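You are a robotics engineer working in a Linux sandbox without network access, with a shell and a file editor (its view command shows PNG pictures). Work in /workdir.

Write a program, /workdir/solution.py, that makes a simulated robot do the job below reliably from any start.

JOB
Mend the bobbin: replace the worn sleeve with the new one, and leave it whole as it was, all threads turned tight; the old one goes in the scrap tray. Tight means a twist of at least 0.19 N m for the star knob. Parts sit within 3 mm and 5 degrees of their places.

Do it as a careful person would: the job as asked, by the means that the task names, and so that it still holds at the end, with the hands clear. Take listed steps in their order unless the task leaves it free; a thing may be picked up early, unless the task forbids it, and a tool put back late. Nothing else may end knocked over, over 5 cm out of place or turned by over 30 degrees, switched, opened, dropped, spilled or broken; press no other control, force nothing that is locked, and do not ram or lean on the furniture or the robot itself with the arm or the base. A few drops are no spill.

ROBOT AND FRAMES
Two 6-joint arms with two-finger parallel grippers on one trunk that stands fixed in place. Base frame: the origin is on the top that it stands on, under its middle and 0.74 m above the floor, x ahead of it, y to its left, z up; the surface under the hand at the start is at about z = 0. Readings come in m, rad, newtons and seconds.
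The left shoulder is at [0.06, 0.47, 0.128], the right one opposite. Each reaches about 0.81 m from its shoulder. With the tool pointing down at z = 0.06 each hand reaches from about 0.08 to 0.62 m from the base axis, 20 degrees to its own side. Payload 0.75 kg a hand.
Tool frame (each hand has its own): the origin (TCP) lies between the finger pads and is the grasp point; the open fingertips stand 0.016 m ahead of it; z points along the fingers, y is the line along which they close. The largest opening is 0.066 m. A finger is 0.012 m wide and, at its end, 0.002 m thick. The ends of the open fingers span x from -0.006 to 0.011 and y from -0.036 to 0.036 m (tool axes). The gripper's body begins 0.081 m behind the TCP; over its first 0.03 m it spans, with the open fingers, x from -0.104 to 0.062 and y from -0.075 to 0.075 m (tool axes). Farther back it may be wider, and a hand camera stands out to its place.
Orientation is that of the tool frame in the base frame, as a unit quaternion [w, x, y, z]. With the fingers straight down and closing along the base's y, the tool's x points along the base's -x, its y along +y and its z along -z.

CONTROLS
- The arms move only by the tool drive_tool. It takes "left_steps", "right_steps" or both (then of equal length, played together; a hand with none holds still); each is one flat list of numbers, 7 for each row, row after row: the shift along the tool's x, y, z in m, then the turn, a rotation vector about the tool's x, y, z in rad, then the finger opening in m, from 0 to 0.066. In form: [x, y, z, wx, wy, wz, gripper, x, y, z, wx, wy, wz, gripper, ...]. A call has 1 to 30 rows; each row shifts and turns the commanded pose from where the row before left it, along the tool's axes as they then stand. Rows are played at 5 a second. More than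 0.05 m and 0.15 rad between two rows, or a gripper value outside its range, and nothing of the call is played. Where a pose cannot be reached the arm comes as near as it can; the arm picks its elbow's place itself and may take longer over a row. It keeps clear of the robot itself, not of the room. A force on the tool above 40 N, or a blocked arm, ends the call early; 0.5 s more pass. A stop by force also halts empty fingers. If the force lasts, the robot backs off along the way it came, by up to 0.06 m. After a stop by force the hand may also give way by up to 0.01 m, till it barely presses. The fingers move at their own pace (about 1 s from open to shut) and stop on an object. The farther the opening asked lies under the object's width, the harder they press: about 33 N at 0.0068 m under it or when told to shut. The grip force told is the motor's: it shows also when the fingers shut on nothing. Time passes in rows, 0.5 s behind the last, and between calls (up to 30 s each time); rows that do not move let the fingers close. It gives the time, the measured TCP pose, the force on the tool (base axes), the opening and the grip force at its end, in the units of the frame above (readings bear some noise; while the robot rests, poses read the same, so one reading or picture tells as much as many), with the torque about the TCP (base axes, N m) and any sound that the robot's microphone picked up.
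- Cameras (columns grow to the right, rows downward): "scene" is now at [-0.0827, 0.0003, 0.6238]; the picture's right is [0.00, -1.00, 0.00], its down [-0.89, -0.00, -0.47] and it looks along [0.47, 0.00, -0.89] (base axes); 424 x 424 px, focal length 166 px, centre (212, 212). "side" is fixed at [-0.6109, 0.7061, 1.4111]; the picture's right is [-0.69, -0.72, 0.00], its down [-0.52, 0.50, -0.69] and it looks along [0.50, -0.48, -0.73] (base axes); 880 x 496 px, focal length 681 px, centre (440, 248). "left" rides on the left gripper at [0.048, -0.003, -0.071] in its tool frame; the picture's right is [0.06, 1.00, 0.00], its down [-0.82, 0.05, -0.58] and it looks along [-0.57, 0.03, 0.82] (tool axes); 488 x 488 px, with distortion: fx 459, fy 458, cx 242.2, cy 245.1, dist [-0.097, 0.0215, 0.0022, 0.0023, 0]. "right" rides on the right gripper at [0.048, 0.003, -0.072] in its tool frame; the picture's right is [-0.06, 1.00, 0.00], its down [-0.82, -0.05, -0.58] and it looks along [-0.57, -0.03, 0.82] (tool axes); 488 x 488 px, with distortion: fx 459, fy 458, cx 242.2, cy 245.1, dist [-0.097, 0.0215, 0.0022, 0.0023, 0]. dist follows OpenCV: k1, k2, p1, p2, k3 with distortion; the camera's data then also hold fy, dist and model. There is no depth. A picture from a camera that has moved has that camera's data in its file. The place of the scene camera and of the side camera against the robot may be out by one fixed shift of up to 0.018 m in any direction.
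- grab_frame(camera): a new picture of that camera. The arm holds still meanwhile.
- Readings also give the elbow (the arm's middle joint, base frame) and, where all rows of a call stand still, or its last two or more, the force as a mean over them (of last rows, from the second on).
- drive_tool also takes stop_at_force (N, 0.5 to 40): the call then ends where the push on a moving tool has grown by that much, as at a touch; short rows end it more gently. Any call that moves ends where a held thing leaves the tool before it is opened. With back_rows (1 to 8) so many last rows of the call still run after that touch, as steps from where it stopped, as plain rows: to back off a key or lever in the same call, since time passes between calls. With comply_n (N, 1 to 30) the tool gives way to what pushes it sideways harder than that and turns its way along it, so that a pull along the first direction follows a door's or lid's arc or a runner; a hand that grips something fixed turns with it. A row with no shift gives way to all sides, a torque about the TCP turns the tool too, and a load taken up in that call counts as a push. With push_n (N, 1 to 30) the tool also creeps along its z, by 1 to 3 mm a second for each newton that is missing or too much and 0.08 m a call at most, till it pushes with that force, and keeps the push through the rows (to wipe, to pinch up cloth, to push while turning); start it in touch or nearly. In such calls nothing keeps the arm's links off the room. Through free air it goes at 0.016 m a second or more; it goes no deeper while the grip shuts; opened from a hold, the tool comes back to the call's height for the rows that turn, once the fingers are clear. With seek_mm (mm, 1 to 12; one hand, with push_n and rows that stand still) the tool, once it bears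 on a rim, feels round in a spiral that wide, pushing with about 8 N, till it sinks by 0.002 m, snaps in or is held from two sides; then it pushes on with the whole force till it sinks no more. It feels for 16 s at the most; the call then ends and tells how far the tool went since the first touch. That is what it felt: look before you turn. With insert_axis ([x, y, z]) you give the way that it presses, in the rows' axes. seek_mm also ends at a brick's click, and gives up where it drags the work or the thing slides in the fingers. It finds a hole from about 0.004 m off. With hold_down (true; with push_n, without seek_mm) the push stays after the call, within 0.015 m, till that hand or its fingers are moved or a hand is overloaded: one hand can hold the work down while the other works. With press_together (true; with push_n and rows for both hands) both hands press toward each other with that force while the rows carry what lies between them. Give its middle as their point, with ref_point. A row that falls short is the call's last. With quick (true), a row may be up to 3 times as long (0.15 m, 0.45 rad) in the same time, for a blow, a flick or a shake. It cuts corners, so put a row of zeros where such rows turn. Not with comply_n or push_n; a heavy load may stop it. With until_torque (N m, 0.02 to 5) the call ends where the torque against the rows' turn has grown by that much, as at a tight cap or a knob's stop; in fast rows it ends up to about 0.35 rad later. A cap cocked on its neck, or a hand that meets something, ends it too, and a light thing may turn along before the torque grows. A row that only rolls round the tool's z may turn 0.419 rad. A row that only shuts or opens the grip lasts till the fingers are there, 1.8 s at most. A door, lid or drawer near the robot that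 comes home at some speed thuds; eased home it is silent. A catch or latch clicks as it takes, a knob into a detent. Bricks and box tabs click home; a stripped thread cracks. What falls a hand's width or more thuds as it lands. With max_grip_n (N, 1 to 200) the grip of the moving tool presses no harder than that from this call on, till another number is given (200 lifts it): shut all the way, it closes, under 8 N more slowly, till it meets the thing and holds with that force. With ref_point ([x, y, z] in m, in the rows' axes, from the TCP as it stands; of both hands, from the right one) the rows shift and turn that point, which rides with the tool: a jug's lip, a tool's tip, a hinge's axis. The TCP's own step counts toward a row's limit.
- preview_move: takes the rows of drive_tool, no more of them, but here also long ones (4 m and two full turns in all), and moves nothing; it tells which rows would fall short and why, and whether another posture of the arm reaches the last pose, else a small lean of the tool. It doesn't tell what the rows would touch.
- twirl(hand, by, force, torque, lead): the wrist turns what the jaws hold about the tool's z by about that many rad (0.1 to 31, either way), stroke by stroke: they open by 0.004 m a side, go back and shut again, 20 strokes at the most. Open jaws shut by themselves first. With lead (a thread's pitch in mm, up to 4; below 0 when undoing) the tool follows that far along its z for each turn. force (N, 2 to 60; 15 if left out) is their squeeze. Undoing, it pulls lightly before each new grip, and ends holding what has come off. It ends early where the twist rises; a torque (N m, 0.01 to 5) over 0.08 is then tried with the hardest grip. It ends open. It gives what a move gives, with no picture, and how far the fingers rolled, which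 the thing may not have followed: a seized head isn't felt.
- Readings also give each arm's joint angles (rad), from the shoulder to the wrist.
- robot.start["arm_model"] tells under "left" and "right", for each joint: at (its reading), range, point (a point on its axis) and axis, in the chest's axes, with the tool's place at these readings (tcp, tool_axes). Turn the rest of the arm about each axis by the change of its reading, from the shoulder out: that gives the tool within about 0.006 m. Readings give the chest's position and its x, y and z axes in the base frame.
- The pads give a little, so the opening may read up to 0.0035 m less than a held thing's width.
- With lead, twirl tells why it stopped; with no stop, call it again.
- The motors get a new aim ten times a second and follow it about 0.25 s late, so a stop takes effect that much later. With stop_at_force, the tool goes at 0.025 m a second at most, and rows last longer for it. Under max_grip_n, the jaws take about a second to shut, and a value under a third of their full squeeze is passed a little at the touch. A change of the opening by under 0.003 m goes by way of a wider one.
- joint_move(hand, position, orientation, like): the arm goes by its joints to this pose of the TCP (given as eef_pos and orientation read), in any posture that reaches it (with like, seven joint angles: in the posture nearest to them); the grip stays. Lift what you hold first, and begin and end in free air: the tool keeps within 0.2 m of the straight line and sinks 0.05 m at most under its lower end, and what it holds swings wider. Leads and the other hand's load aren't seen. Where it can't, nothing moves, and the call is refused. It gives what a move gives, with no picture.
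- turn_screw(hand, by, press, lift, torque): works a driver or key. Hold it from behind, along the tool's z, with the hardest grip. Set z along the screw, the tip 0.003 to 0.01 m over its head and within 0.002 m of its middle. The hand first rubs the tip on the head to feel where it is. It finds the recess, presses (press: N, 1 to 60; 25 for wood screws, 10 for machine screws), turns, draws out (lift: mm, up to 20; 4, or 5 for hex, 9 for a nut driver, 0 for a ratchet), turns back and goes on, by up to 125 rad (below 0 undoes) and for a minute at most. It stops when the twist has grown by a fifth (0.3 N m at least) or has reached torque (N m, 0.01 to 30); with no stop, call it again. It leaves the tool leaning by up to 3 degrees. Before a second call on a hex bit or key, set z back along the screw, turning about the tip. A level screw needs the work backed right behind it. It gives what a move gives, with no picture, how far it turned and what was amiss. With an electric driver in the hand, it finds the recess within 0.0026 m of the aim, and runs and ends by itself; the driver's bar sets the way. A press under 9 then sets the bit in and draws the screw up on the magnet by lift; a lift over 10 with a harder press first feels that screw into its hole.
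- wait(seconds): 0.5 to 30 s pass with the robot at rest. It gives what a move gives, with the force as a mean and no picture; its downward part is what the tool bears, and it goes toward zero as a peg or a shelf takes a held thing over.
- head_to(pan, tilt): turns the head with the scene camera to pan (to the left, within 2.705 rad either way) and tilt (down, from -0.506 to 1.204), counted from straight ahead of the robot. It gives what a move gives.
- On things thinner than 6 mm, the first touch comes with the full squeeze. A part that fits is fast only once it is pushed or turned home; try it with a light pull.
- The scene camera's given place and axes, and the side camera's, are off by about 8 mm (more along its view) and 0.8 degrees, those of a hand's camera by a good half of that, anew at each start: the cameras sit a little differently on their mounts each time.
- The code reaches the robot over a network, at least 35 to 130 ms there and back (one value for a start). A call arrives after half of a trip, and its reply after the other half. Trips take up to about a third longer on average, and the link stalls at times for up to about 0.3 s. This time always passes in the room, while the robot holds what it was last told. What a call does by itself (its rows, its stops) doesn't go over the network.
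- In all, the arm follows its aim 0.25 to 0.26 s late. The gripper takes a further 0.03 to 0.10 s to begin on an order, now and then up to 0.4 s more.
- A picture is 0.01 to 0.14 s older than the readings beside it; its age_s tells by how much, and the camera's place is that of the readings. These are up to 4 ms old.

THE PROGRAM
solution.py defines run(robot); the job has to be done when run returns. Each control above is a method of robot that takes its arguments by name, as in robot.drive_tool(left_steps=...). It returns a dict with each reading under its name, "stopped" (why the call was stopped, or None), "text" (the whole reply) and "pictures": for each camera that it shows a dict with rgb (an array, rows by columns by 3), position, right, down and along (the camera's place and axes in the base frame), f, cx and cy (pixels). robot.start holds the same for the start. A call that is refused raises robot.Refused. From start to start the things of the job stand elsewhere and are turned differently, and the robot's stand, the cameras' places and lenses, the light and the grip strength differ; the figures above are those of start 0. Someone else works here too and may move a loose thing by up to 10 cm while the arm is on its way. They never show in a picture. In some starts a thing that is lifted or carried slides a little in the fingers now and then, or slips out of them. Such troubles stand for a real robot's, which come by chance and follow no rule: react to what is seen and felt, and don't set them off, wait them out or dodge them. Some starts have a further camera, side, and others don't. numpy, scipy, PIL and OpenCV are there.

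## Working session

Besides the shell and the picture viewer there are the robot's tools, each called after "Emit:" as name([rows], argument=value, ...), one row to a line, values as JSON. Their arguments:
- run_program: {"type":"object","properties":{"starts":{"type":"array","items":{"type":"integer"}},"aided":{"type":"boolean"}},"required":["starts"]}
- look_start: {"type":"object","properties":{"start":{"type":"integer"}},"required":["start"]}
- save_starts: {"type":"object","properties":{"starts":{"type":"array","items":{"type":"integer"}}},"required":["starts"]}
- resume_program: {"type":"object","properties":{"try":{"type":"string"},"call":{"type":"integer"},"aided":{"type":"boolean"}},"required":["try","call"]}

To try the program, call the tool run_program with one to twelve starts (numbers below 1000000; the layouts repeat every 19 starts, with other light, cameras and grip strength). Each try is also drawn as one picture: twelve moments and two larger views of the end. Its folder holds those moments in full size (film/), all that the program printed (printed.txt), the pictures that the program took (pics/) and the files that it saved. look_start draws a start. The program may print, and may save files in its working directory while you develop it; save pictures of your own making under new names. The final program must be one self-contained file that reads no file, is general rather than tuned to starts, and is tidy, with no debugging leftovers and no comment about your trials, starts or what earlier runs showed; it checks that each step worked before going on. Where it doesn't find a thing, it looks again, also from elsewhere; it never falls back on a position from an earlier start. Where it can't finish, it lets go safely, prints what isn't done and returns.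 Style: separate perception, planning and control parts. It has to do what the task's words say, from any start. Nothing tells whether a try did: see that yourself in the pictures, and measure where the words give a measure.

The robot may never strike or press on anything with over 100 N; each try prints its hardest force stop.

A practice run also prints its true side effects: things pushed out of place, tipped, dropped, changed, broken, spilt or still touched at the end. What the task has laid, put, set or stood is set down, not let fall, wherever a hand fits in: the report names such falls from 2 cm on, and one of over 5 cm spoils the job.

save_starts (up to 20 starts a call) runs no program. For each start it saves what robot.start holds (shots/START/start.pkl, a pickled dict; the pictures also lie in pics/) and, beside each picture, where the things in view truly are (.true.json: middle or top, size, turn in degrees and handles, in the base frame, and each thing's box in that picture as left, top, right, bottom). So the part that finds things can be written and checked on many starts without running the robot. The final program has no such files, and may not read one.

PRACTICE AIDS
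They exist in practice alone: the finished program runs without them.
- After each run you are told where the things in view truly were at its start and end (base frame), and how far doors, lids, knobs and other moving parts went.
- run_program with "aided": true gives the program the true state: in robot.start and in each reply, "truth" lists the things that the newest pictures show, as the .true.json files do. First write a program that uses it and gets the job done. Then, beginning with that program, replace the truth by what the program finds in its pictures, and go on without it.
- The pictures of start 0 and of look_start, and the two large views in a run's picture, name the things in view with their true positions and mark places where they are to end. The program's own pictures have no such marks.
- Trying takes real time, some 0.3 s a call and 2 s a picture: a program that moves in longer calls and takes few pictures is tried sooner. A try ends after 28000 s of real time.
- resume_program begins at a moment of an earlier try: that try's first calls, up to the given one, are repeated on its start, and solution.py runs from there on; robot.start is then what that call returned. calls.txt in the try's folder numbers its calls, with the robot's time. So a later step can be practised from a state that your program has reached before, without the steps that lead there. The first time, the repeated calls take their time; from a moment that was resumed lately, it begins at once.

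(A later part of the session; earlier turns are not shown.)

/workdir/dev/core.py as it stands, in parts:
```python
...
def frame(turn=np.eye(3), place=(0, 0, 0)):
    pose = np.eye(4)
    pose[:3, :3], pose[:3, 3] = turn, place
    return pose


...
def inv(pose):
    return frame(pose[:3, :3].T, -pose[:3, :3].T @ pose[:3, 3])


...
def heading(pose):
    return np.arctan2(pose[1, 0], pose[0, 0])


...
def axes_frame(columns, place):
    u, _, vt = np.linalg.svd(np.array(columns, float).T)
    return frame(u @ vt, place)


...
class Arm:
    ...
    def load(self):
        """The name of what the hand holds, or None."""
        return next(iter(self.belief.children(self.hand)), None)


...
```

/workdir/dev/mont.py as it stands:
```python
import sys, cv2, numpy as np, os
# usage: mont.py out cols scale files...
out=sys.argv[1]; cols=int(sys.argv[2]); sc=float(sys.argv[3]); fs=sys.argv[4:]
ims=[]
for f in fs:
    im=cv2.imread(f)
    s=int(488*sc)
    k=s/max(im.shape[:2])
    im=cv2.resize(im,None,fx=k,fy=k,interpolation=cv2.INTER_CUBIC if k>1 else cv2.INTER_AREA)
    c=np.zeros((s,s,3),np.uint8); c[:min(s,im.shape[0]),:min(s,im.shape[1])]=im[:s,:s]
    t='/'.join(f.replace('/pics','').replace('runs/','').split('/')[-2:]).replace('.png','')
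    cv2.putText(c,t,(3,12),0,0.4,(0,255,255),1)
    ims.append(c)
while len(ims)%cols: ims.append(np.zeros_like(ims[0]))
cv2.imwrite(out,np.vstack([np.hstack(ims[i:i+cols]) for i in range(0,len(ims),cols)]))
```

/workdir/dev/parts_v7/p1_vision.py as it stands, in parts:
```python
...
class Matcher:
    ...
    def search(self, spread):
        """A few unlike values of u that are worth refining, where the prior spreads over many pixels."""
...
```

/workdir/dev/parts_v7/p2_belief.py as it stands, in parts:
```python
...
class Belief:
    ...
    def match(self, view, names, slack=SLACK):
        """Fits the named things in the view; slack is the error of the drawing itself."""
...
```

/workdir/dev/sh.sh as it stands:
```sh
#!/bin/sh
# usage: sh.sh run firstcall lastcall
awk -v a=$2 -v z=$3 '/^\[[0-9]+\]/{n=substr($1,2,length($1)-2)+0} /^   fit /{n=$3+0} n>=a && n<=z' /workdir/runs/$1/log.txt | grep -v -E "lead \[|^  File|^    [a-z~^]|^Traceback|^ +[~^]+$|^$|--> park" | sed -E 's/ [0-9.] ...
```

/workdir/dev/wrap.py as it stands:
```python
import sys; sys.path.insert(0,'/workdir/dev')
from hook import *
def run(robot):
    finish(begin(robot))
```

```bash
cd /workdir; ls runs/044_start112/pics/*.png | xargs -n1 basename | tail -75 | tr '\n' ' '; echo; cut -c1-60 runs/044_start112/calls.txt | sed -n 330,372p | tr '\n' ';'; cat dev/hook.py
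```

```text
237_right.png 240_right.png 243_right.png 253_scene.png 256_right.png 260_right.png 262_right.png 268_right.png 270_right.png 272_right.png 275_right.png 278_right.png 281_right.png 283_right.png 285_right.png 287_right.png 289_right.png 291_right.png 293_right.png 295_right.png 297_right.png 299_right.png 301_right.png 303_right.png 305_right.png 308_right.png 310_right.png 312_right.png 314_right.png 316_right.png 318_right.png 320_right.png 322_right.png 324_right.png 326_right.png 328_right.png 330_right.png 332_right.png 334_right.png 337_right.png 340_right.png 349_right.png 360_right.png 368_right.png 371_right.png 375_right.png 377_right.png 384_right.png 387_right.png 391_right.png 393_right.png 400_right.png 403_right.png 407_right.png 409_right.png 416_right.png 419_right.png 423_right.png 425_right.png 432_right.png 435_right.png 439_right.png 441_right.png 448_right.png 451_right.png 454_right.png 456_right.png 464_right.png 467_right.png 470_right.png 472_right.png 480_right.png 483_right.png 486_right.png 488_right.png 
330 694.6 s drive_tool;331 701.2 s drive_tool;332 701.2 s grab_frame;333 704.9 s drive_tool;334 704.9 s grab_frame;335 707.6 s drive_tool;336 708.4 s joint_move;337 709.5 s drive_tool;338 710.3 s joint_move;339 716.9 s drive_tool;340 717.8 s drive_tool;341 717.9 s grab_frame;342 726.1 s drive_tool;343 727.1 s drive_tool;344 727.1 s grab_frame;345 736.1 s drive_tool;346 742.7 s drive_tool;347 742.7 s grab_frame;348 746.4 s drive_tool;349 746.5 s grab_frame;350 749.1 s drive_tool;351 749.9 s joint_move;352 751.0 s drive_tool;353 751.8 s joint_move;354 758.4 s drive_tool;355 759.1 s drive_tool;356 759.2 s grab_frame;357 767.5 s drive_tool;358 768.4 s drive_tool;359 768.5 s grab_frame;360 777.3 s drive_tool;361 784.0 s drive_tool;362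 784.0 s grab_frame;363 787.9 s drive_tool;364 787.9 s grab_frame;365 790.5 s drive_tool;366 791.2 s joint_move;367 792.4 s drive_tool;368 793.1 s joint_move;369 799.7 s drive_tool;370 800.5 s drive_tool;371 800.5 s grab_frame;372 808.7 s drive_tool;"""Development wrapper: logs calls, draws fits, compares with the truth, saves checkpoints."""
import sys, os, pickle, time, builtins, traceback
sys.path.insert(0,'/workdir/dev')
import numpy as np, cv2
import core
from core import *
np.set_printoptions(precision=4,suppress=True,linewidth=200)
NAME={'stand':'bobbin stand','worn':'worn sleeve','new':'new sleeve','knob':'star knob','tray':'scrap tray'}
MID={'stand':0.0665,'worn':0.044,'new':0.044,'knob':0.016,'tray':0.0175}
S=type('S',(),{})(); S.n=0; S.f=None; S.truth={}; S.job=None; S.k=0; S.t=0; S.last=None
def log(*a): builtins.print(*a,file=S.f,flush=True)
class Proxy:
    def __init__(s,robot): s.r=robot; s.start=robot.start; s.Refused=robot.Refused
    def __getattr__(s,name):
        fn=getattr(s.r,name)
        def call(**kw):
            out=fn(**kw); S.n+=1; S.t=out.get('time_s',S.t)
            for t in out.get('truth') or []:
                if 'centre' in t: S.truth[t['name']]=t
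            if name=='drive_tool':
                h='left' if 'left_steps' in kw else 'right'; rows=np.array(kw[h+'_steps']).reshape(-1,7)
                opt={k:v for k,v in kw.items() if not k.endswith('_steps')}
                log(f'[{S.n}] t={S.t} {h} rows {len(rows)} sum {(rows[:,:3].sum(0)*1e3).round(1)} roll {rows[:,5].sum():.2f} g {rows[-1,6]} {opt or ""} -> {out[h+"_eef_pos"]} j7 {out[h+"_joint angles"][6]} F {out[h+"_force"]} T {out[h+"_ft_torque"]} op {out[h+"_opening"]} {out[h+"_grasp_force"]}', out['stopped'] or '')
            elif name!='grab_frame': log(f'[{S.n}] {name} {kw}')
            if name!='grab_frame':
                for l in out['text'].split('\n'):
                    if l and not l.startswith(('time_s','left','right','chest','head','truth')): log('      >>',l[:400])
            return out
        return call
def overlay(view,fit,text,scale=1.5):
    im=cv2.resize(np.clip(view.raw,0,255).astype(np.uint8)[:,:,::-1],None,fx=scale,fy=scale,interpolation=cv2.INTER_CUBIC).copy()
    if fit is not None:
        for p,w in zip(fit.samples.pixel,fit.weight):
            cv2.circle(im,tuple(int(v) for v in np.round(((p+.5)*scale-.5)*8)),10 if view.camera!='scene' else 4,(0,255,0) if w>.3 else (0,0,255),-1,cv2.LINE_AA,3)
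    cv2.putText(im,text,(3,int(im.shape[0]-8)),0,.7,(0,255,255),2)
    return im
def report(b,names):
    for n in names:
        if n in NAME and n in b.local:
            T=b.pose(n); c=apply(T,UP*MID[n]); t=S.truth.get(NAME[n]); par=b.parent[n]; L=b.local[n]
            sd=np.sqrt(np.diag(b.cov[b.block[n],b.block[n]]))
            log(f'      {n}: {c} tilt {np.degrees(lean(T)):.2f} yaw {np.degrees(heading(T)):.0f}',f'| in {par}: {(L[:3,3]*1e3).round(1)} ax {L[:3,2].round(3)}' if par else '', f'| true {t["centre"]} tilt {t["tilt"]} yaw {t["yaw"]}' if t else '')
def slim(view):
    import copy
    v=copy.copy(view); v.neutral=np.median((view.raw/np.maximum(view.rgb,1e-3)).reshape(-1,3),0); v.raw=cv2.imencode('.png',np.clip(view.raw+.5,0,255).astype(np.uint8))[1]; v.rgb=None; v.hidden=None; v.slopes=None; v.edge_maps=None
    return v
def unslim(f):
    b,v,names,slack=pickle.load(open(f,'rb')); v.raw=cv2.imdecode(v.raw,1).astype(np.float32); v.balance(v.neutral); v.hidden=np.zeros(v.raw.shape[:2],np.uint8)
    return b,v,names,slack
_match=Belief.match; _observe=Belief.observe
def match(self,view,names,slack=Belief.SLACK):
    t0=time.time(); pre=pickle.dumps((self,slim(view),names,slack)) if KEEP else None
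    fit=_match(self,view,names,slack); S.k+=1; S.last=fit
    txt=f'{S.n} {"+".join(names)} '+(f'{fit.support:.2f}' if fit else 'none')
    os.makedirs('fit',exist_ok=True); stem=f'fit/{S.n:03d}_{S.k:03d}_{"+".join(names)}'
    cv2.imwrite(stem+'.jpg',overlay(view,fit,txt))
    if KEEP: open(stem+'.pkl','wb').write(pre)
    if fit:
        x=fit.evidence[2].reshape(-1,6)
        log(f'   fit {view.camera} {txt} n={len(fit.weight)} each',[round(float(fit.weight[fit.samples.owner==i].mean()),2) if (fit.samples.owner==i).any() else None for i in range(len(names))],f'|u| {np.linalg.norm(fit.u):.1f}',' '.join(f'{(r[:3]*1e3).round(1)}{np.degrees(r[3:]).round(1)}' for r in x),f'{time.time()-t0:.2f}s')
    else: log('   fit',view.camera,txt)
    return fit
def observe(self,view,*names,**kw):
    ok=_observe(self,view,*names,**kw); report(self,names)
    if not ok: log('      NOT SEEN')
    return ok
KEEP=True
Belief.match=match; Belief.observe=observe
_play=Arm.play
def play(self,rows,**o):
    before=self.belief.joints[self.hand].copy(); r=_play(self,rows,**o); j=self.belief.joints[self.hand]
    log('      lead',((self.command-j)*1e3).round(1).tolist(),'moved',((j-before)*1e3).round(1).tolist(),'sense',self.sense.astype(int).tolist(),'bias',(self.bias*1e3).round().tolist())
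    return r
Arm.play=play
def rel(job,name):
    T=job.belief.pose(name,'stand'); t=S.truth.get(NAME[name]); s=S.truth.get(NAME['stand'])
    log(f'      REL {name} bottom {(T[:3,3]*1e3).round(1)} tilt {np.degrees(T[:2,2]).round(1)}', f'| true mid {(np.array(t["centre"])-np.r_[s["centre"][:2],MID[name]])*1e3} tilt {t["tilt"]}' if t and s else '')
def put_robot(job,r):
    job.robot=r; job.scout.robot=r; job.failures=(Trouble,r.Refused,np.linalg.LinAlgError) if r else None
    for a in job.arms.values(): a.robot=r
def save(tag):
    job=S.job; robot=job.robot
    put_robot(job,None); pickle.dump((job,S.n,S.truth),open(f'ck_{tag}.pkl','wb')); put_robot(job,robot); log(f'=== checkpoint {tag} at call {S.n} t={S.t}')
def begin(robot,resume=None):
    S.f=open('log.txt','w'); S.n=0; S.k=0; S.truth={}; S.step=0; robot=Proxy(robot)
    if resume:
        job,S.n,S.truth=pickle.load(open(resume,'rb')); put_robot(job,robot)
    else:
        pickle.dump(robot.start,open('start_copy.pkl','wb'))
        for t in robot.start.get('truth') or []:
            if 'centre' in t: S.truth[t['name']]=t
        job=Job(robot)
    S.job=job
    return job
def _print(*a):
    builtins.print(f'[call {S.n} t={S.t}]',*a); log('!!!',*a)
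core.print=_print
_undone=Job.undone
def undone(self):
    out=[]
    for title,step in _undone(self):
        def go(title=title,step=step):
            S.step+=1; tag=f'{S.step:02d}_{title.replace(" ","_")}'; save(tag); t0=time.process_time()
            log(f"STEP {tag} call {S.n}")
            try: step()
            except Trouble: log(traceback.format_exc()); raise
            finally: log(f'=== end {tag} cpu {time.process_time()-t0:.1f}')
        out.append((title,go))
    return out
Job.undone=undone
def traced(cls,name,fmt=None):
    fn=getattr(cls,name)
    def w(self,*a,**k):
        t0=time.process_time()
        txt=' '.join(x.hand if isinstance(x,Arm) else str(x[:3,3].round(3)) if isinstance(x,np.ndarray) and x.shape==(4,4) else str(x) if isinstance(x,(str,int,float,tuple)) else '' for x in a)
        log(f'--> {name} {txt}')
        r=fn(self,*a,**k)
        if isinstance(r,(bool,float,np.floating,np.bool_)): log(f'<-- {name} = {r}')
        return r
    setattr(cls,name,w)
for n in 'study_bobbin glance spot identify inspect fell_back find'.split(): traced(Scout,n)
for n in 'take draw_off carry stand_up touch_down set_down set_aside fetch enter lower leave_on_bobbin'.split(): traced(Handler,n)
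for n in 'reach grip release tighten'.split(): traced(Turner,n)
for n in 'travel park'.split(): traced(Arm,n)
traced(Job,'recover')
_watch=Handler.watch
def watch(self,arm):
    _watch(self,arm)
    if S.truth: rel(S.job,arm.load())
Handler.watch=watch
def finish(job):
    job.mend(); job.leave(); errors(job); _print('END',job.report())
def errors(job):
    b=job.belief
    for h in HANDS:
        d=inv(b.given_mount[h])@b.local[h+' eye']; sd=np.sqrt(np.diag(b.cov))
        log('   ',h,'joint err deg',np.degrees(b.error[h]).round(2),'mount',(d[:3,3]*1e3).round(1),np.degrees(rotvec(d[:3,:3])).round(2),'sd',(sd[b.block[h+' eye']][:3]*1e3).round(1),'cam in tool',b.local[h+' eye'][:3,3],'bias',(job.arms[h].bias*1e3).round())
```

```bash
cd /workdir; P=runs/044_start112/pics; python3 dev/mont.py pics/m.png 5 0.6 $(ls $P/*.png | awk -F/ '{n=$NF+0; if(n>=236 && n<=377) print}' | awk 'NR%1==0' | tail -40 | awk 'NR%2==1 || NR>26' | head -25)
```

```text
(no output)
```

View /workdir/pics/m.png

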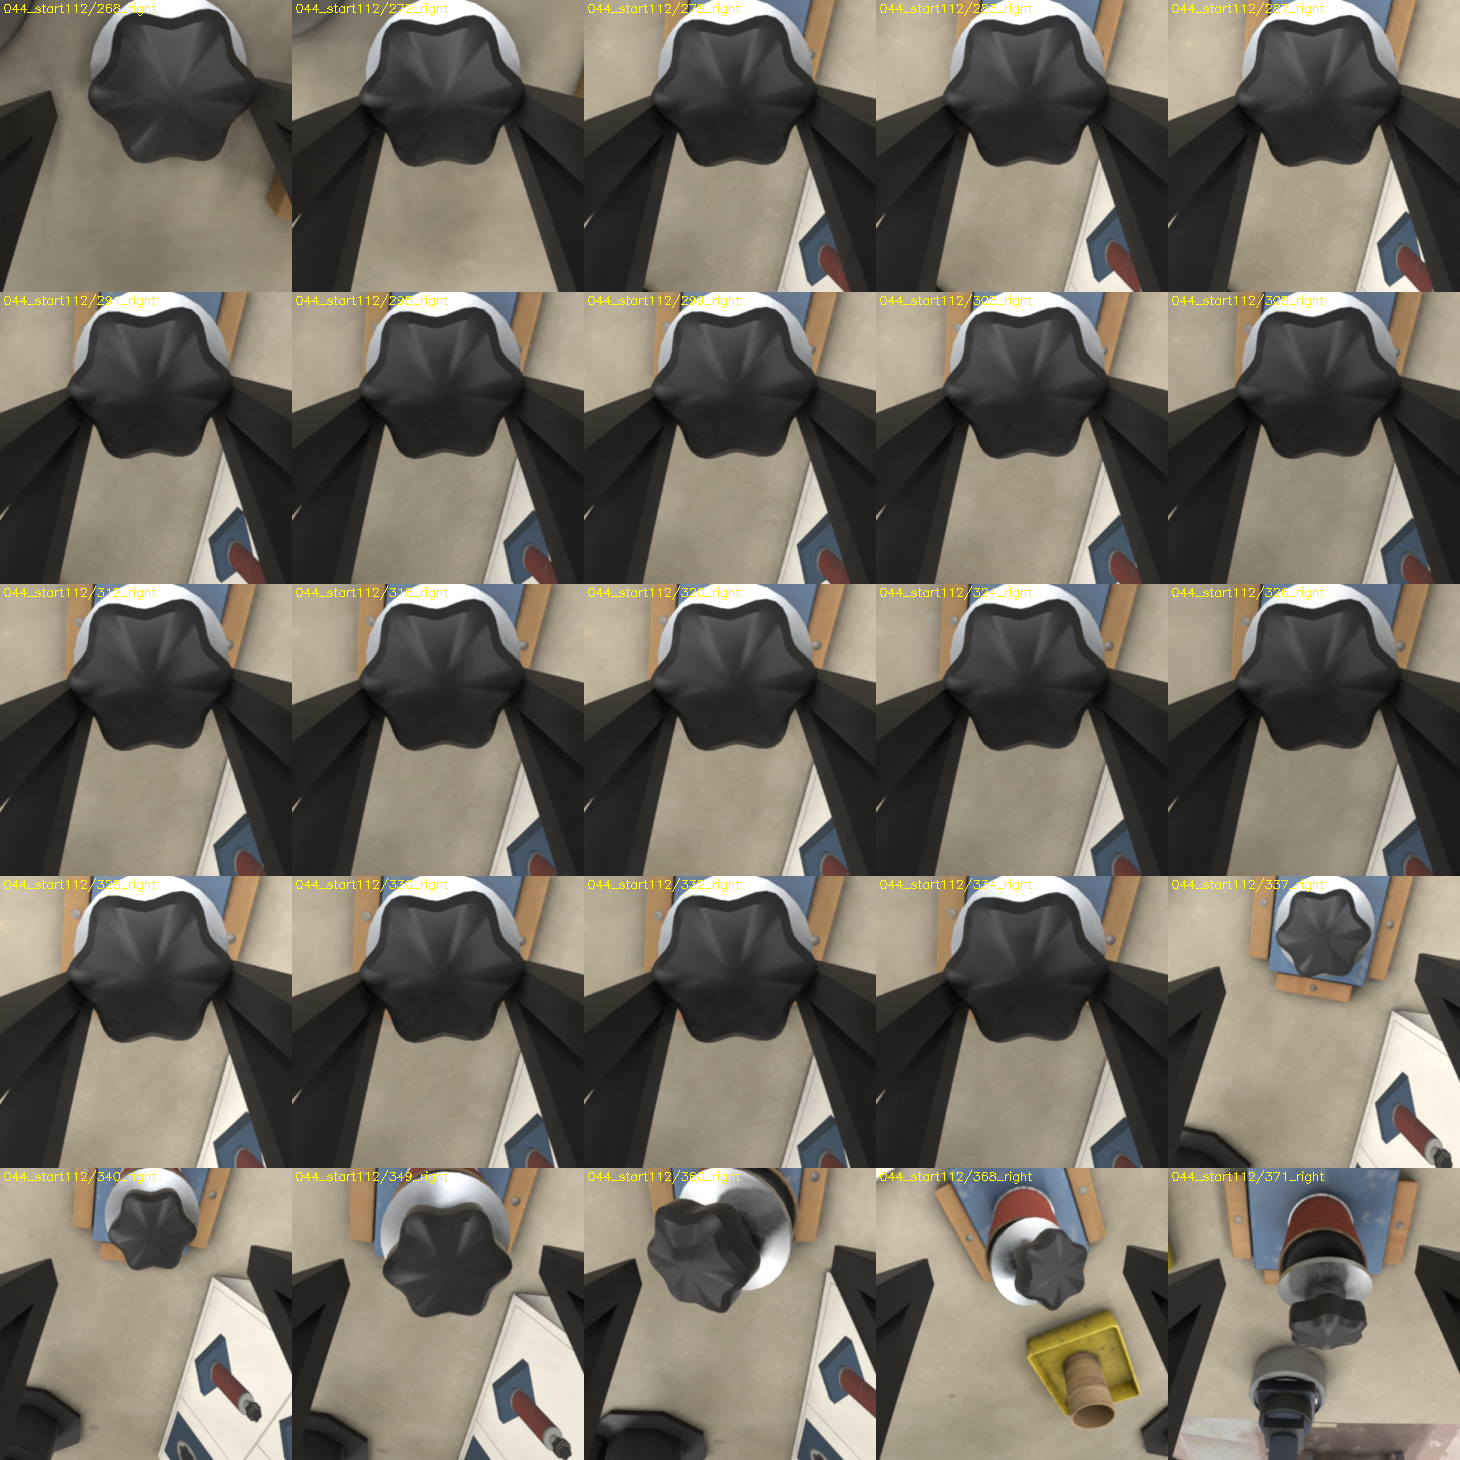

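```bash
cd /workdir; cp dev/wrap.py solution.py
```

```text
(no output)
```

Emit:
run_program(starts=[112], aided=true)

```text
start 112: the program ran to its end; ended at 818 s after 390 calls; force stops 0; side effects: none; picture: runs/045_start112/film.png
truly, at the start (base frame, m): new sleeve middle [0.138, -0.171, 0.044], turned -14.0 degrees; star knob middle [0.215, -0.03, 0.135], turned -90.0 degrees; worn sleeve middle [0.215, -0.03, 0.074], turned -90.0 degrees; drum scrap top [0.215, 0.2, 0.004], turned -87.0 degrees; leaflet middle [0.411, -0.323, 0.133], turned -87.0 degrees; scrap tray middle [0.215, 0.2, 0.018], turned -87.0 degrees; bobbin stand middle [0.215, -0.03, 0.067], turned -90.0 degrees
truly, at the end (base frame, m): new sleeve middle [0.215, -0.029, 0.074], turned -135.0 degrees; star knob middle [0.216, -0.029, 0.135], turned 152.0 degrees; worn sleeve middle [0.22, 0.205, 0.048], turned -119.0 degrees; drum scrap top [0.215, 0.2, 0.004], turned -87.0 degrees; leaflet middle [0.411, -0.323, 0.133], turned -87.0 degrees; scrap tray middle [0.215, 0.2, 0.018], turned -87.0 degrees
[call 113 t=255.2] Could not scrap the worn sleeve this time: the right hand has no clear way
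[call 172 t=400.1] Could not fit the new sleeve this time: the new sleeve is not where it was
[call 390 t=818.1] END The bobbin is mended.
```

```bash
cd /workdir; cat runs/044_start112/pics/349_right.json | head -c 900; echo; python3 - <<'E'
import json,glob,numpy as np,sys
sys.path.insert(0,'dev')
from core import *
np.set_printoptions(precision=1,suppress=True,linewidth=200)
fs=sorted(glob.glob('runs/044_start112/pics/*_right.json'))
M=frame(np.array([[-0.06,1,0],[-0.82,-0.05,-0.58],[-0.57,-0.03,0.82]]).T,[0.048,0.003,-0.072])
M=axes_frame(M[:3,:3].T,M[:3,3])
for f in fs:
    n=int(f.split('/')[-1][:3])
    if 236<=n<=375:
        j=json.load(open(f)); T=axes_frame([j['right'],j['down'],j['along']],j['position'])@inv(M)
        print(n,j.get('time_s',''),T[:3,3]*1e3,np.degrees(T[:2,2]),round(np.degrees(heading(T))))
E
cut -c1-60 runs/044_start112/calls.txt | sed -n 190,232p | tr '\n' ';'
```

```text
{"position": [0.2031, 0.0235, 0.2418], "right": [0.987, 0.1495, 0.0585], "down": [0.0858, -0.7995, 0.5945], "along": [0.1357, -0.5818, -0.8019], "f": 459.0, "cx": 242.2, "cy": 245.1, "fy": 458.0, "dist": [-0.097, 0.0215, 0.0022, 0.0023, 0], "model": "radial", "age_s": 0.037}
237  [211.  -24.8  95.2] [-4.3 28.5] 103
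240  [210.8 -24.3 141.4] [-4.6 28.1] 103
243  [ 84.7 -93.9 105. ] [3.3 1.7] 99
256  [ 87.6 -31.9 175.9] [-24.2 -10.9] -163
260  [ 92.1 -33.   98.7] [-0.7 15.4] 101
262  [ 90.9 -31.5  72. ] [-0.6 16. ] 101
268  [ 87.1 -45.9  21.9] [-1.3 11.7] 102
270  [ 87.2 -44.8  22.3] [-1.4 12. ] 102
272  [ 85.9 -55.2  45.8] [-1.9  7.8] 102
275  [216.3 -33.3 180.8] [-1.2  7.9] 100
278  [214.9 -36.3 189.5] [-0.8  9. ] 100
281  [214.6 -41.9 196.6] [-1.2  8.9] 101
283  [217.1 -37.4 195.6] [-1.1  9. ] 101
285  [218.  -36.2 192.4] [-1.2  8.7] 101
287  [219.1 -34.4 190.7] [-1.2  8.7] 101
289  [219.7 -33.  190.4] [-1.1  9.1] 101
291  [219.6 -33.2 186.9] [-1.1  9. ] 101
293  [219.4 -33.8 183.6] [-1.1  9. ] 101
295  [219.2 -34.7 179.1] [-1.2  8.8] 101
297  [219.1 -34.5 177.7] [-1.1  8.9] 101
299  [218.6 -35.3 174. ] [-1.2  8.7] 101
301  [218.7 -34.8 172.6] [-1.1  8.9] 101
303  [218.6 -35.  172. ] [-1.1  8.9] 101
305  [218.4 -34.7 170.2] [-1.1  9. ] 101
308  [218.7 -34.7 168.8] [-1.  9.] 101
310  [218.4 -34.9 166.5] [-1.   9.1] 101
312  [218.4 -34.7 164.2] [-1.   9.1] 101
314  [217.6 -34.7 161.3] [-1.   9.1] 101
316  [217.5 -35.1 159.4] [-1.1  9.1] 101
318  [217.5 -35.2 158.9] [-1.1  9. ] 101
320  [217.4 -35.2 158.1] [-1.1  8.9] 101
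322  [217.6 -35.  157.1] [-1.1  8.8] 101
324  [217.6 -34.7 156.1] [-1.2  8.8] 101
326  [217.7 -34.4 156.3] [-1.2  8.8] 101
328  [218.8 -34.1 156. ] [-1.1  8.9] 101
330  [219.3 -33.  156. ] [-1.   9.2] 101
332  [218.9 -33.8 153.1] [-1.2  9.1] 102
334  [217.8 -35.  149.3] [-1.3  9. ] 102
337  [218.7 -36.2 210. ] [-1.6  7.5] 101
340  [214.5 -21.1 219.5] [ 2.8 -1. ] 102
349  [214.4 -25.3 171.2] [ 3.4 -1. ] 102
360  [212.7 -27.6 176. ] [ 2.8 -2.9] 92
368  [206.  -53.7 217.4] [3.7 0.7] -111
371  [245.9 -19.2 199.8] [3.6 0.1] 4
375  [193.4  -4.5 193.6] [3.5 0.1] 135
190 442.0 s grab_frame;191 444.7 s drive_tool;192 444.8 s grab_frame;193 447.4 s drive_tool;194 447.4 s grab_frame;195 450.1 s drive_tool;196 450.2 s grab_frame;197 452.9 s drive_tool;198 453.0 s grab_frame;199 456.2 s drive_tool;200 456.2 s grab_frame;201 459.5 s drive_tool;202 459.5 s grab_frame;203 463.2 s drive_tool;204 465.4 s drive_tool;205 465.5 s grab_frame;206 474.3 s drive_tool;207 474.3 s grab_frame;208 476.7 s drive_tool;209 477.5 s joint_move;210 478.6 s drive_tool;211 481.6 s drive_tool;212 482.4 s joint_move;213 489.0 s drive_tool;214 495.6 s drive_tool;215 500.1 s drive_tool;216 500.1 s grab_frame;217 506.9 s drive_tool;218 509.6 s drive_tool;219 509.7 s grab_frame;220 526.1 s drive_tool;221 531.0 s drive_tool;222 531.1 s grab_frame;223 533.9 s drive_tool;224 533.9 s grab_frame;225 536.4 s drive_tool;226 537.6 s drive_tool;227 538.3 s drive_tool;228 539.7 s drive_tool;229 541.1 s drive_tool;230 541.1 s grab_frame;231 544.3 s drive_tool;232 544.3 s grab_frame;
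```

```bash
cd /workdir; grep STEP runs/045_start112/log.txt; dev/sh.sh 045_start112 105 116 200 | head -60
```

```text
STEP 01_survey_the_table call 0
STEP 02_unscrew_the_star_knob call 16
STEP 03_put_the_star_knob_aside call 99
STEP 04_scrap_the_worn_sleeve call 113
STEP 05_scrap_the_worn_sleeve call 117
STEP 06_fit_the_new_sleeve call 166
STEP 07_find_the_new_sleeve call 177
STEP 08_fit_the_new_sleeve call 183
STEP 09_put_the_star_knob_back call 235
STEP 10_tighten_the_star_knob call 276
[105] t=244.5 right rows 6 sum [ 2.8 -0.9 43. ] roll -0.01 g 0.0 -> [0.3617, 0.0149, 0.0375] j7 1.234 F [1.5, 3.5, 0.8] T [-0.25, 0.14, -0.05] op 0.0376 21.7 
[106] t=245.6 right rows 3 sum [1.5 0.2 4.3] roll -0.00 g 0.0 -> [0.362, 0.0156, 0.0359] j7 1.234 F [0.7, 2.8, 2.9] T [-0.19, 0.17, -0.06] op 0.0376 22.1 
[107] t=246.8 right rows 3 sum [-0.5 0.2 -0.2] roll 0.00 g 0.0 -> [0.3621, 0.0139, 0.0315] j7 1.234 F [-9.5, -15.2, -0.6] T [0.3, -0.06, -0.01] op 0.0376 22.2 
 fit right 108 knob 0.68 n=87 each [0.68] |u| 0.2 [-0. -0.1 0.1][-0. -0. -0.1]
 fit right 108 knob 0.68 n=87 each [0.68] |u| 0.1 [ 0. -0.1 0.1][-0. -0. -0.2]
 knob: [0.3561 0.0126 0.0247] tilt 0.42 yaw -100 | in right: [ 3.1 0.2 25.5] ax [-0.012 0.005 -1. ] | true [0.361, 0.008, 0.024] tilt 0 yaw 170.0
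[109] t=250.0 right rows 8 sum [ 2.6 -0.3 14.4] roll -0.00 g 0.0 -> [0.3633, 0.0158, 0.0233] j7 1.236 F [6.0, 9.0, 10.4] T [-0.61, 0.24, 0.01] op 0.0376 22.3 
 fit right 110 knob 0.67 n=87 each [0.67] |u| 0.1 [ 0. 0.1 -0. ][ 0.1 0. -0. ]
 fit right 110 knob 0.67 n=87 each [0.67] |u| 0.0 [ 0. 0.1 -0. ][ 0.1 0. -0.1]
 knob: [0.3571 0.0145 0.0164] tilt 0.30 yaw -100 | in right: [ 3. 0.2 25.5] ax [-0.01 0.005 -1. ] | true [0.362, 0.011, 0.016] tilt 0 yaw 170.0
[111] t=252.6 right rows 3 sum [0. 0. 0.] roll 0.00 g 0.066 {'max_grip_n': 25} -> [0.363, 0.0152, 0.021] j7 1.236 F [1.7, 2.8, 3.3] T [-0.21, 0.18, -0.01] op 0.0652 0.1 
[112] t=255.2 right rows 10 sum [ -7.8 4.2 -73.9] roll 0.01 g 0.066 -> [0.3625, 0.0146, 0.0736] j7 1.234 F [0.5, 1.8, -5.0] T [0.15, -0.2, 0.0] op 0.0652 0.0 
 fit right 113 knob 0.78 n=124 each [0.78] |u| 0.2 [-0.3 0.3 -0.1][0.1 0. 0.2]
 fit right 113 knob 0.79 n=124 each [0.79] |u| 0.2 [-0.4 0.4 -0.1][0.1 0. 0.2]
 knob: [0.3573 0.0147 0.016 ] tilt 0.03 yaw -100 | true [0.362, 0.011, 0.016] tilt 0 yaw 170.0
=== end 03_put_the_star_knob_aside cpu 6.6
=== checkpoint 04_scrap_the_worn_sleeve at call 113 t=255.2
STEP 04_scrap_the_worn_sleeve call 113
--> fetch worn tray 0.004 (0.05, 0)
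--> study_bobbin left
--> travel [ 0.26 -0.47 0.328]
core.Trouble: the right hand has no clear way
=== end 04_scrap_the_worn_sleeve cpu 2.3
!!! Could not scrap the worn sleeve this time: the right hand has no clear way
--> recover 
[114] t=259.7 left rows 3 sum [0. 0. 0.] roll 0.00 g 0.066 {'max_grip_n': 25} -> [0.26, 0.4707, 0.3273] j7 -0.003 F [-0.4, 0.2, 0.1] T [0.01, -0.01, 0.03] op 0.0658 0.1 
[115] joint_move {'hand': 'left', 'position': [0.25962946238963597, 0.4702712275701663, 0.33062169141597775], 'orientation': [0.004251769548228823, 0.00012619406968632414, 0.9999891218417123, -0.00191
[116] t=261.6 right rows 3 sum [0. 0. 0.] roll 0.00 g 0.066 {'max_grip_n': 25} -> [0.3628, 0.0152, 0.0769] j7 1.234 F [-0.7, -0.7, -5.0] T [0.17, -0.18, -0.04] op 0.0652 0.1 
```

```bash
cd /workdir; grep -h ">>" runs/0[2-4]*/log.txt | sed -E 's/-?[0-9]+\.?[0-9]*/N/g' | sort | uniq -c | sort -rn | head -20 | cut -c1-420; awk '/^\[[0-9]+\]/{n=substr($1,2,length($1)-2)+0} n>=146 && n<=158' runs/041_start53/log.txt | grep -E "^\[|lead|>>" | cut -c1-260
```

```text
     23       >> heard: thud
      5       >> stopped in row N (right hand): the held thing left the tool; the commanded pose is now the measured one
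      1       >> stopped in row N (right hand): the torque grew by the amount asked; the commanded pose is now the measured one
      1       >> stopped in row N (left hand): the torque grew by the amount asked; the commanded pose is now the measured one
[146] t=362.4 right rows 6 sum [ 0.9 -4.9  2.2] roll -0.01 g 0.066  -> [0.0707, -0.1981, 0.0878] j7 2.196 F [-0.1, 0.7, 4.0] T [-0.16, -0.19, -0.04] op 0.0662 0.0 
      lead [10.5, 130.2, 60.5, -35.5, -160.4, 124.5] moved [3.2, -3.5, 10.5, 2.8, 4.2, -7.5] sense [1, 1, 1, 1, -1, 1] bias [10.0, 60.0, 60.0, -34.0, -60.0, 60.0]
[148] t=365.5 right rows 7 sum [-1.9  2.7  8.4] roll 0.00 g 0.066  -> [0.0763, -0.1965, 0.0805] j7 2.199 F [-0.9, 1.1, 3.5] T [-0.15, -0.07, -0.12] op 0.0662 0.0 
      lead [7.5, 131.2, 55.8, -41.3, -156.1, 124.2] moved [-18.4, 14.7, 13.7, -13.8, -32.9, 4.2] sense [-1, 1, 1, -1, -1, 1] bias [9.0, 60.0, 56.0, -38.0, -60.0, 60.0]
[149] t=367.2 right rows 6 sum [ 1.3  5.4 -4.2] roll 0.00 g 0.066  -> [0.0751, -0.1931, 0.0817] j7 2.197 F [1.1, -4.4, 0.5] T [-0.18, -0.16, -0.07] op 0.0662 0.0 
      lead [9.4, 126.8, 51.1, -39.0, -157.1, 127.0] moved [3.1, 4.4, -9.9, -4.2, 1.0, -2.8] sense [1, 1, -1, -1, -1, 1] bias [10.0, 60.0, 51.0, -39.0, -60.0, 60.0]
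[150] t=369.0 right rows 6 sum [-0.9 -5.8  4. ] roll 0.00 g 0.066  -> [0.0763, -0.1959, 0.0816] j7 2.196 F [-0.5, 0.4, 3.6] T [-0.15, -0.2, -0.02] op 0.0662 0.0 
      lead [6.7, 129.3, 62.3, -37.6, -163.2, 129.7] moved [-3.4, -2.6, 4.1, 5.0, 6.0, -2.7] sense [-1, 1, 1, 1, -1, 1] bias [7.0, 60.0, 56.0, -37.0, -60.0, 60.0]
[151] t=370.8 right rows 6 sum [ 0.3  0.7 -0.9] roll -0.01 g 0.066  -> [0.0759, -0.1964, 0.0811] j7 2.197 F [0.2, 1.0, 2.5] T [-0.17, -0.15, -0.06] op 0.0662 0.1 
      lead [8.6, 133.1, 56.9, -40.8, -156.6, 126.5] moved [3.4, -3.8, 6.6, -3.4, -6.5, 3.2] sense [1, 1, 1, -1, -1, 1] bias [9.0, 60.0, 57.0, -40.0, -60.0, 60.0]
[152] t=373.2 right rows 9 sum [-1.5  0.5 34.3] roll 0.01 g 0.066  -> [0.0959, -0.1984, 0.0526] j7 2.22 F [-0.6, 0.1, 4.0] T [-0.2, -0.1, -0.15] op 0.0662 0.2 
      lead [7.9, 147.5, 42.8, -62.1, -152.5, 139.0] moved [-69.3, 44.2, 61.8, -38.1, -120.7, 23.0] sense [-1, 1, 1, -1, -1, 1] bias [7.0, 60.0, 52.0, -39.0, -60.0, 60.0]
[153] t=374.9 right rows 6 sum [-0.2 11.8 -6. ] roll -0.01 g 0.066  -> [0.0947, -0.1898, 0.0555] j7 2.217 F [1.2, -5.1, 1.3] T [-0.14, -0.15, -0.08] op 0.0662 0.2 
      lead [10.0, 143.0, 35.8, -66.2, -147.4, 144.6] moved [5.2, 4.5, -17.1, -17.1, -5.1, -5.6] sense [1, 1, -1, -1, -1, 1] bias [10.0, 60.0, 38.0, -60.0, -60.0, 60.0]
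[154] t=376.7 right rows 6 sum [-1.4 -4.9  3.3] roll -0.00 g 0.066  -> [0.0973, -0.1922, 0.0564] j7 2.213 F [-0.9, -1.0, 2.3] T [-0.19, -0.13, -0.1] op 0.0662 0.1 
      lead [7.4, 146.3, 44.1, -61.7, -155.5, 148.7] moved [-3.3, -3.3, 4.7, -4.5, 8.1, -4.1] sense [-1, 1, 1, -1, -1, 1] bias [8.0, 60.0, 41.0, -60.0, -60.0, 60.0]
[155] t=378.7 right rows 7 sum [ 1.9  4.4 -3.4] roll 0.00 g 0.066  -> [0.0957, -0.1901, 0.0565] j7 2.213 F [2.1, -4.4, 2.0] T [-0.16, -0.18, -0.05] op 0.0662 0.2 
      lead [10.2, 141.4, 40.5, -60.2, -156.9, 146.9] moved [2.6, 4.9, -8.1, 2.8, 1.5, 1.8] sense [1, 1, -1, 1, -1, 1] bias [9.0, 60.0, 39.0, -60.0, -60.0, 60.0]
[157] t=382.2 right rows 3 sum [0. 0. 0.] roll 0.00 g 0.0 {'max_grip_n': 25} -> [0.0944, -0.1896, 0.0561] j7 2.22 F [1.4, -1.9, 0.4] T [-0.14, -0.03, -0.06] op 0.0003 18.9 
      lead [9.1, 142.9, 39.9, -64.1, -151.1, 140.8] moved [0.2, 2.1, -1.9, 4.6, -4.8, 5.5] sense [1, 1, -1, 1, -1, 1] bias [8.0, 60.0, 45.0, -60.0, -60.0, 60.0]
[158] t=383.4 left rows 3 sum [0. 0. 0.] roll 0.00 g 0.066 {'max_grip_n': 25} -> [0.2579, 0.471, 0.3262] j7 -0.002 F [0.6, -0.1, -0.2] T [0.01, 0.02, 0.0] op 0.0657 0.1 
      lead [2.8, -4.6, -6.5, 0.4, -1.5, 2.0] moved [-2.0, 0.0, -0.0, -0.0, -0.0, -2.0] sense [-1, -1, 1, 0, -1, -1] bias [3.0, 4.0, -11.0, 0.0, 2.0, 1.0]
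```

```bash
cd /workdir; awk '/^\[[0-9]+\]/{n=substr($1,2,length($1)-2)+0} n>=130 && n<=146' runs/041_start53/log.txt | grep -E "^\[|lead|>>|^-->" | cut -c1-230; python3 - <<'E'
import re,glob,numpy as np
for f in sorted(glob.glob('/workdir/runs/0[2-4]*/log.txt')):
    last=None; prev={}; out=[]
    for l in open(f):
        m=re.match(r'\[(\d+)\] t=\S+ (left|right) rows (\d+).*-> (\[[^\]]*\])',l)
        if m: last=m
        m2=re.search(r'lead (\[[^\]]*\])',l)
        if m2 and last:
            lead=np.array(eval(m2[1])); big=abs(lead[:5]).max()>65
            if big and not prev.get(last[2]): out.append((last[1],last[2],last[3],last[4],lead.round().tolist()))
            prev[last[2]]=big
    if out: print(f.split('/')[-2],out[:3])
E
```

```text
[130] t=304.5 right rows 17 sum [ 1.3  0.7 12.5] roll 0.01 g 0.0  -> [0.0887, -0.1666, 0.0479] j7 1.131 F [0.1, 1.5, 2.3] T [-0.2, 0.0, 0.03] op 0.0395 23.0 
      lead [8.0, 114.0, 58.0, -0.3, -182.4, 13.2] moved [11.4, 17.1, 29.6, -10.2, -49.0, 23.8] sense [1, 1, 1, -1, -1, 1] bias [11.0, 60.0, 60.0, 1.0, -60.0, 15.0]
[132] t=307.0 right rows 3 sum [0. 0. 0.] roll 0.00 g 0.066 {'max_grip_n': 25} -> [0.0886, -0.1668, 0.0476] j7 1.131 F [-0.5, -1.4, 1.9] T [-0.08, -0.01, 0.03] op 0.0662 0.2 
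      lead [7.7, 114.0, 56.8, -0.4, -181.2, 13.0] moved [-0.1, 1.0, 0.7, 0.9, -1.4, -0.9] sense [1, 1, 1, -1, -1, 1] bias [11.0, 60.0, 60.0, 1.0, -60.0, 15.0]
[133] t=310.4 right rows 14 sum [  16.1  -20.1 -117.5] roll -0.03 g 0.066  -> [0.0835, -0.1728, 0.1599] j7 1.117 F [0.4, 1.0, -5.1] T [0.24, -0.11, -0.05] op 0.0662 0.1 
      lead [4.7, 26.2, 117.6, 1.9, -177.3, 7.6] moved [8.5, -127.0, -248.9, 7.3, 458.0, -13.1] sense [1, -1, -1, 1, 1, -1] bias [11.0, 60.0, 60.0, 1.0, -60.0, 15.0]
--> find knob
--> fell_back knob
--> park 
--> park 
--> travel [ 0.26  -0.47   0.328]
[134] t=317.0 right rows 30 sum [-137.4 -244.4 -150.9] roll 0.24 g 0.066  -> [0.286, -0.3583, 0.309] j7 0.34 F [0.7, 1.8, -3.5] T [0.04, -0.22, -0.04] op 0.0662 0.1 
[135] t=320.5 right rows 15 sum [ 15.7 -96.7 -50. ] roll 0.10 g 0.066  -> [0.2781, -0.4579, 0.3555] j7 0.03 F [1.6, 0.3, -3.4] T [-0.01, -0.16, -0.04] op 0.0662 0.1 
      lead [-3.9, -91.6, 236.7, -7.0, -169.5, -10.9] moved [-1485.9, -311.8, -367.9, 57.0, 513.4, -1087.4] sense [-1, -1, -1, 1, 1, -1] bias [3.0, 35.0, 60.0, -0.0, -60.0, 9.0]
--> inspect knob 
--> park 
--> travel [ 0.094 -0.179  0.19 ]
[137] t=327.4 right rows 30 sum [  7.9 275.6 137.8] roll -0.52 g 0.066  -> [0.1622, -0.2029, 0.2737] j7 0.517 F [0.6, -0.5, 3.2] T [-0.19, 0.02, 0.12] op 0.0662 0.0 
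[138] t=329.9 right rows 10 sum [26.6 56.3 54.6] roll -0.08 g 0.066  -> [0.089, -0.1793, 0.2428] j7 0.623 F [-0.5, -1.0, 1.1] T [-0.01, -0.06, -0.01] op 0.0662 0.1 
      lead [7.1, 11.2, 159.8, -8.6, -171.4, -48.2] moved [1251.3, 358.2, 112.5, 282.0, -108.8, 593.5] sense [1, 1, 1, 1, -1, 1] bias [-2.0, -60.0, 60.0, -9.0, -60.0, -9.0]
--> identify  knob [ 0.097 -0.179  0.   ]
--> stand_up knob
--> take right knob [ 0.002  0.    -0.   ]
--> park 
--> travel [ 0.051 -0.179  0.094]
[140] t=349.4 right rows 30 sum [10.5 18.5 87.5] roll 0.66 g 0.066  -> [0.0665, -0.1979, 0.1544] j7 1.566 F [-1.7, 8.2, 1.3] T [-0.24, 0.02, -0.07] op 0.0662 0.1 
[141] t=353.7 right rows 19 sum [28.2 11.5 24.7] roll 0.21 g 0.066  -> [0.0507, -0.1961, 0.1188] j7 2.086 F [-2.7, 6.9, -0.5] T [-0.22, -0.04, -0.15] op 0.0662 0.0 
      lead [13.5, 87.8, 83.7, -30.5, -161.9, 114.4] moved [709.4, -59.5, 511.3, -855.8, -537.8, 1461.4] sense [1, 1, 1, -1, -1, 1] bias [5.0, 2.0, 60.0, -11.0, -60.0, -50.0]
[143] t=357.0 right rows 8 sum [ 3.7  0.3 40.7] roll 0.08 g 0.066  -> [0.0686, -0.1975, 0.0864] j7 2.197 F [-0.6, 1.4, 3.5] T [-0.15, -0.1, -0.09] op 0.0662 0.0 
      lead [4.9, 125.3, 62.7, -38.6, -157.1, 121.7] moved [-45.4, 58.7, 70.7, -43.4, -102.9, 112.7] sense [-1, 1, 1, -1, -1, 1] bias [12.0, 60.0, 60.0, -29.0, -60.0, 60.0]
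[144] t=358.8 right rows 6 sum [-1.8  5.4 -2.3] roll 0.01 g 0.066  -> [0.0715, -0.1965, 0.0871] j7 2.199 F [1.3, -5.3, 1.7] T [-0.16, -0.19, -0.01] op 0.0662 0.1 
      lead [5.3, 125.4, 49.7, -35.7, -156.4, 119.2] moved [-5.1, -0.1, 0.8, -10.9, -0.7, 2.5] sense [-1, 1, -1, -1, -1, 1] bias [7.0, 60.0, 58.0, -37.0, -60.0, 60.0]
[145] t=360.6 right rows 6 sum [ 1.1  0.3 -1. ] roll 0.00 g 0.066  -> [0.0705, -0.1939, 0.0889] j7 2.201 F [1.0, -2.6, 3.0] T [-0.14, -0.17, -0.08] op 0.0662 0.0 
      lead [7.5, 126.6, 55.7, -32.2, -156.2, 117.0] moved [-1.8, -1.2, -9.0, 3.4, -0.2, 2.2] sense [-1, 1, -1, 1, -1, 1] bias [7.0, 60.0, 55.0, -34.0, -60.0, 60.0]
[146] t=362.4 right rows 6 sum [ 0.9 -4.9  2.2] roll -0.01 g 0.066  -> [0.0707, -0.1981, 0.0878] j7 2.196 F [-0.1, 0.7, 4.0] T [-0.16, -0.19, -0.04] op 0.0662 0.0 
      lead [10.5, 130.2, 60.5, -35.5, -160.4, 124.5] moved [3.2, -3.5, 10.5, 2.8, 4.2, -7.5] sense [1, 1, 1, 1, -1, 1] bias [10.0, 60.0, 60.0, -34.0, -60.0, 60.0]
026_start24 [('345', 'left', '6', '[0.2262, 0.4765, 0.3321]', [40.0, 76.0, -63.0, -10.0, -17.0, -34.0])]
027_start23 [('386', 'right', '10', '[0.2768, -0.4641, 0.3315]', [-26.0, -68.0, 37.0, -3.0, 32.0, 35.0])]
035_start43 [('337', 'left', '6', '[0.2249, 0.4719, 0.3296]', [25.0, 75.0, -64.0, -7.0, -20.0, -46.0])]
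039_start43 [('367', 'left', '8', '[0.2264, 0.4714, 0.3299]', [22.0, 75.0, -64.0, -7.0, -12.0, -46.0])]
041_start53 [('114', 'right', '6', '[0.0542, -0.0671, 0.0616]', [2.0, 57.0, 36.0, 6.0, -97.0, -3.0])]
043_start61 [('351', 'right', '10', '[0.2773, -0.4666, 0.3319]', [-18.0, -74.0, 39.0, -6.0, 27.0, 43.0])]
```

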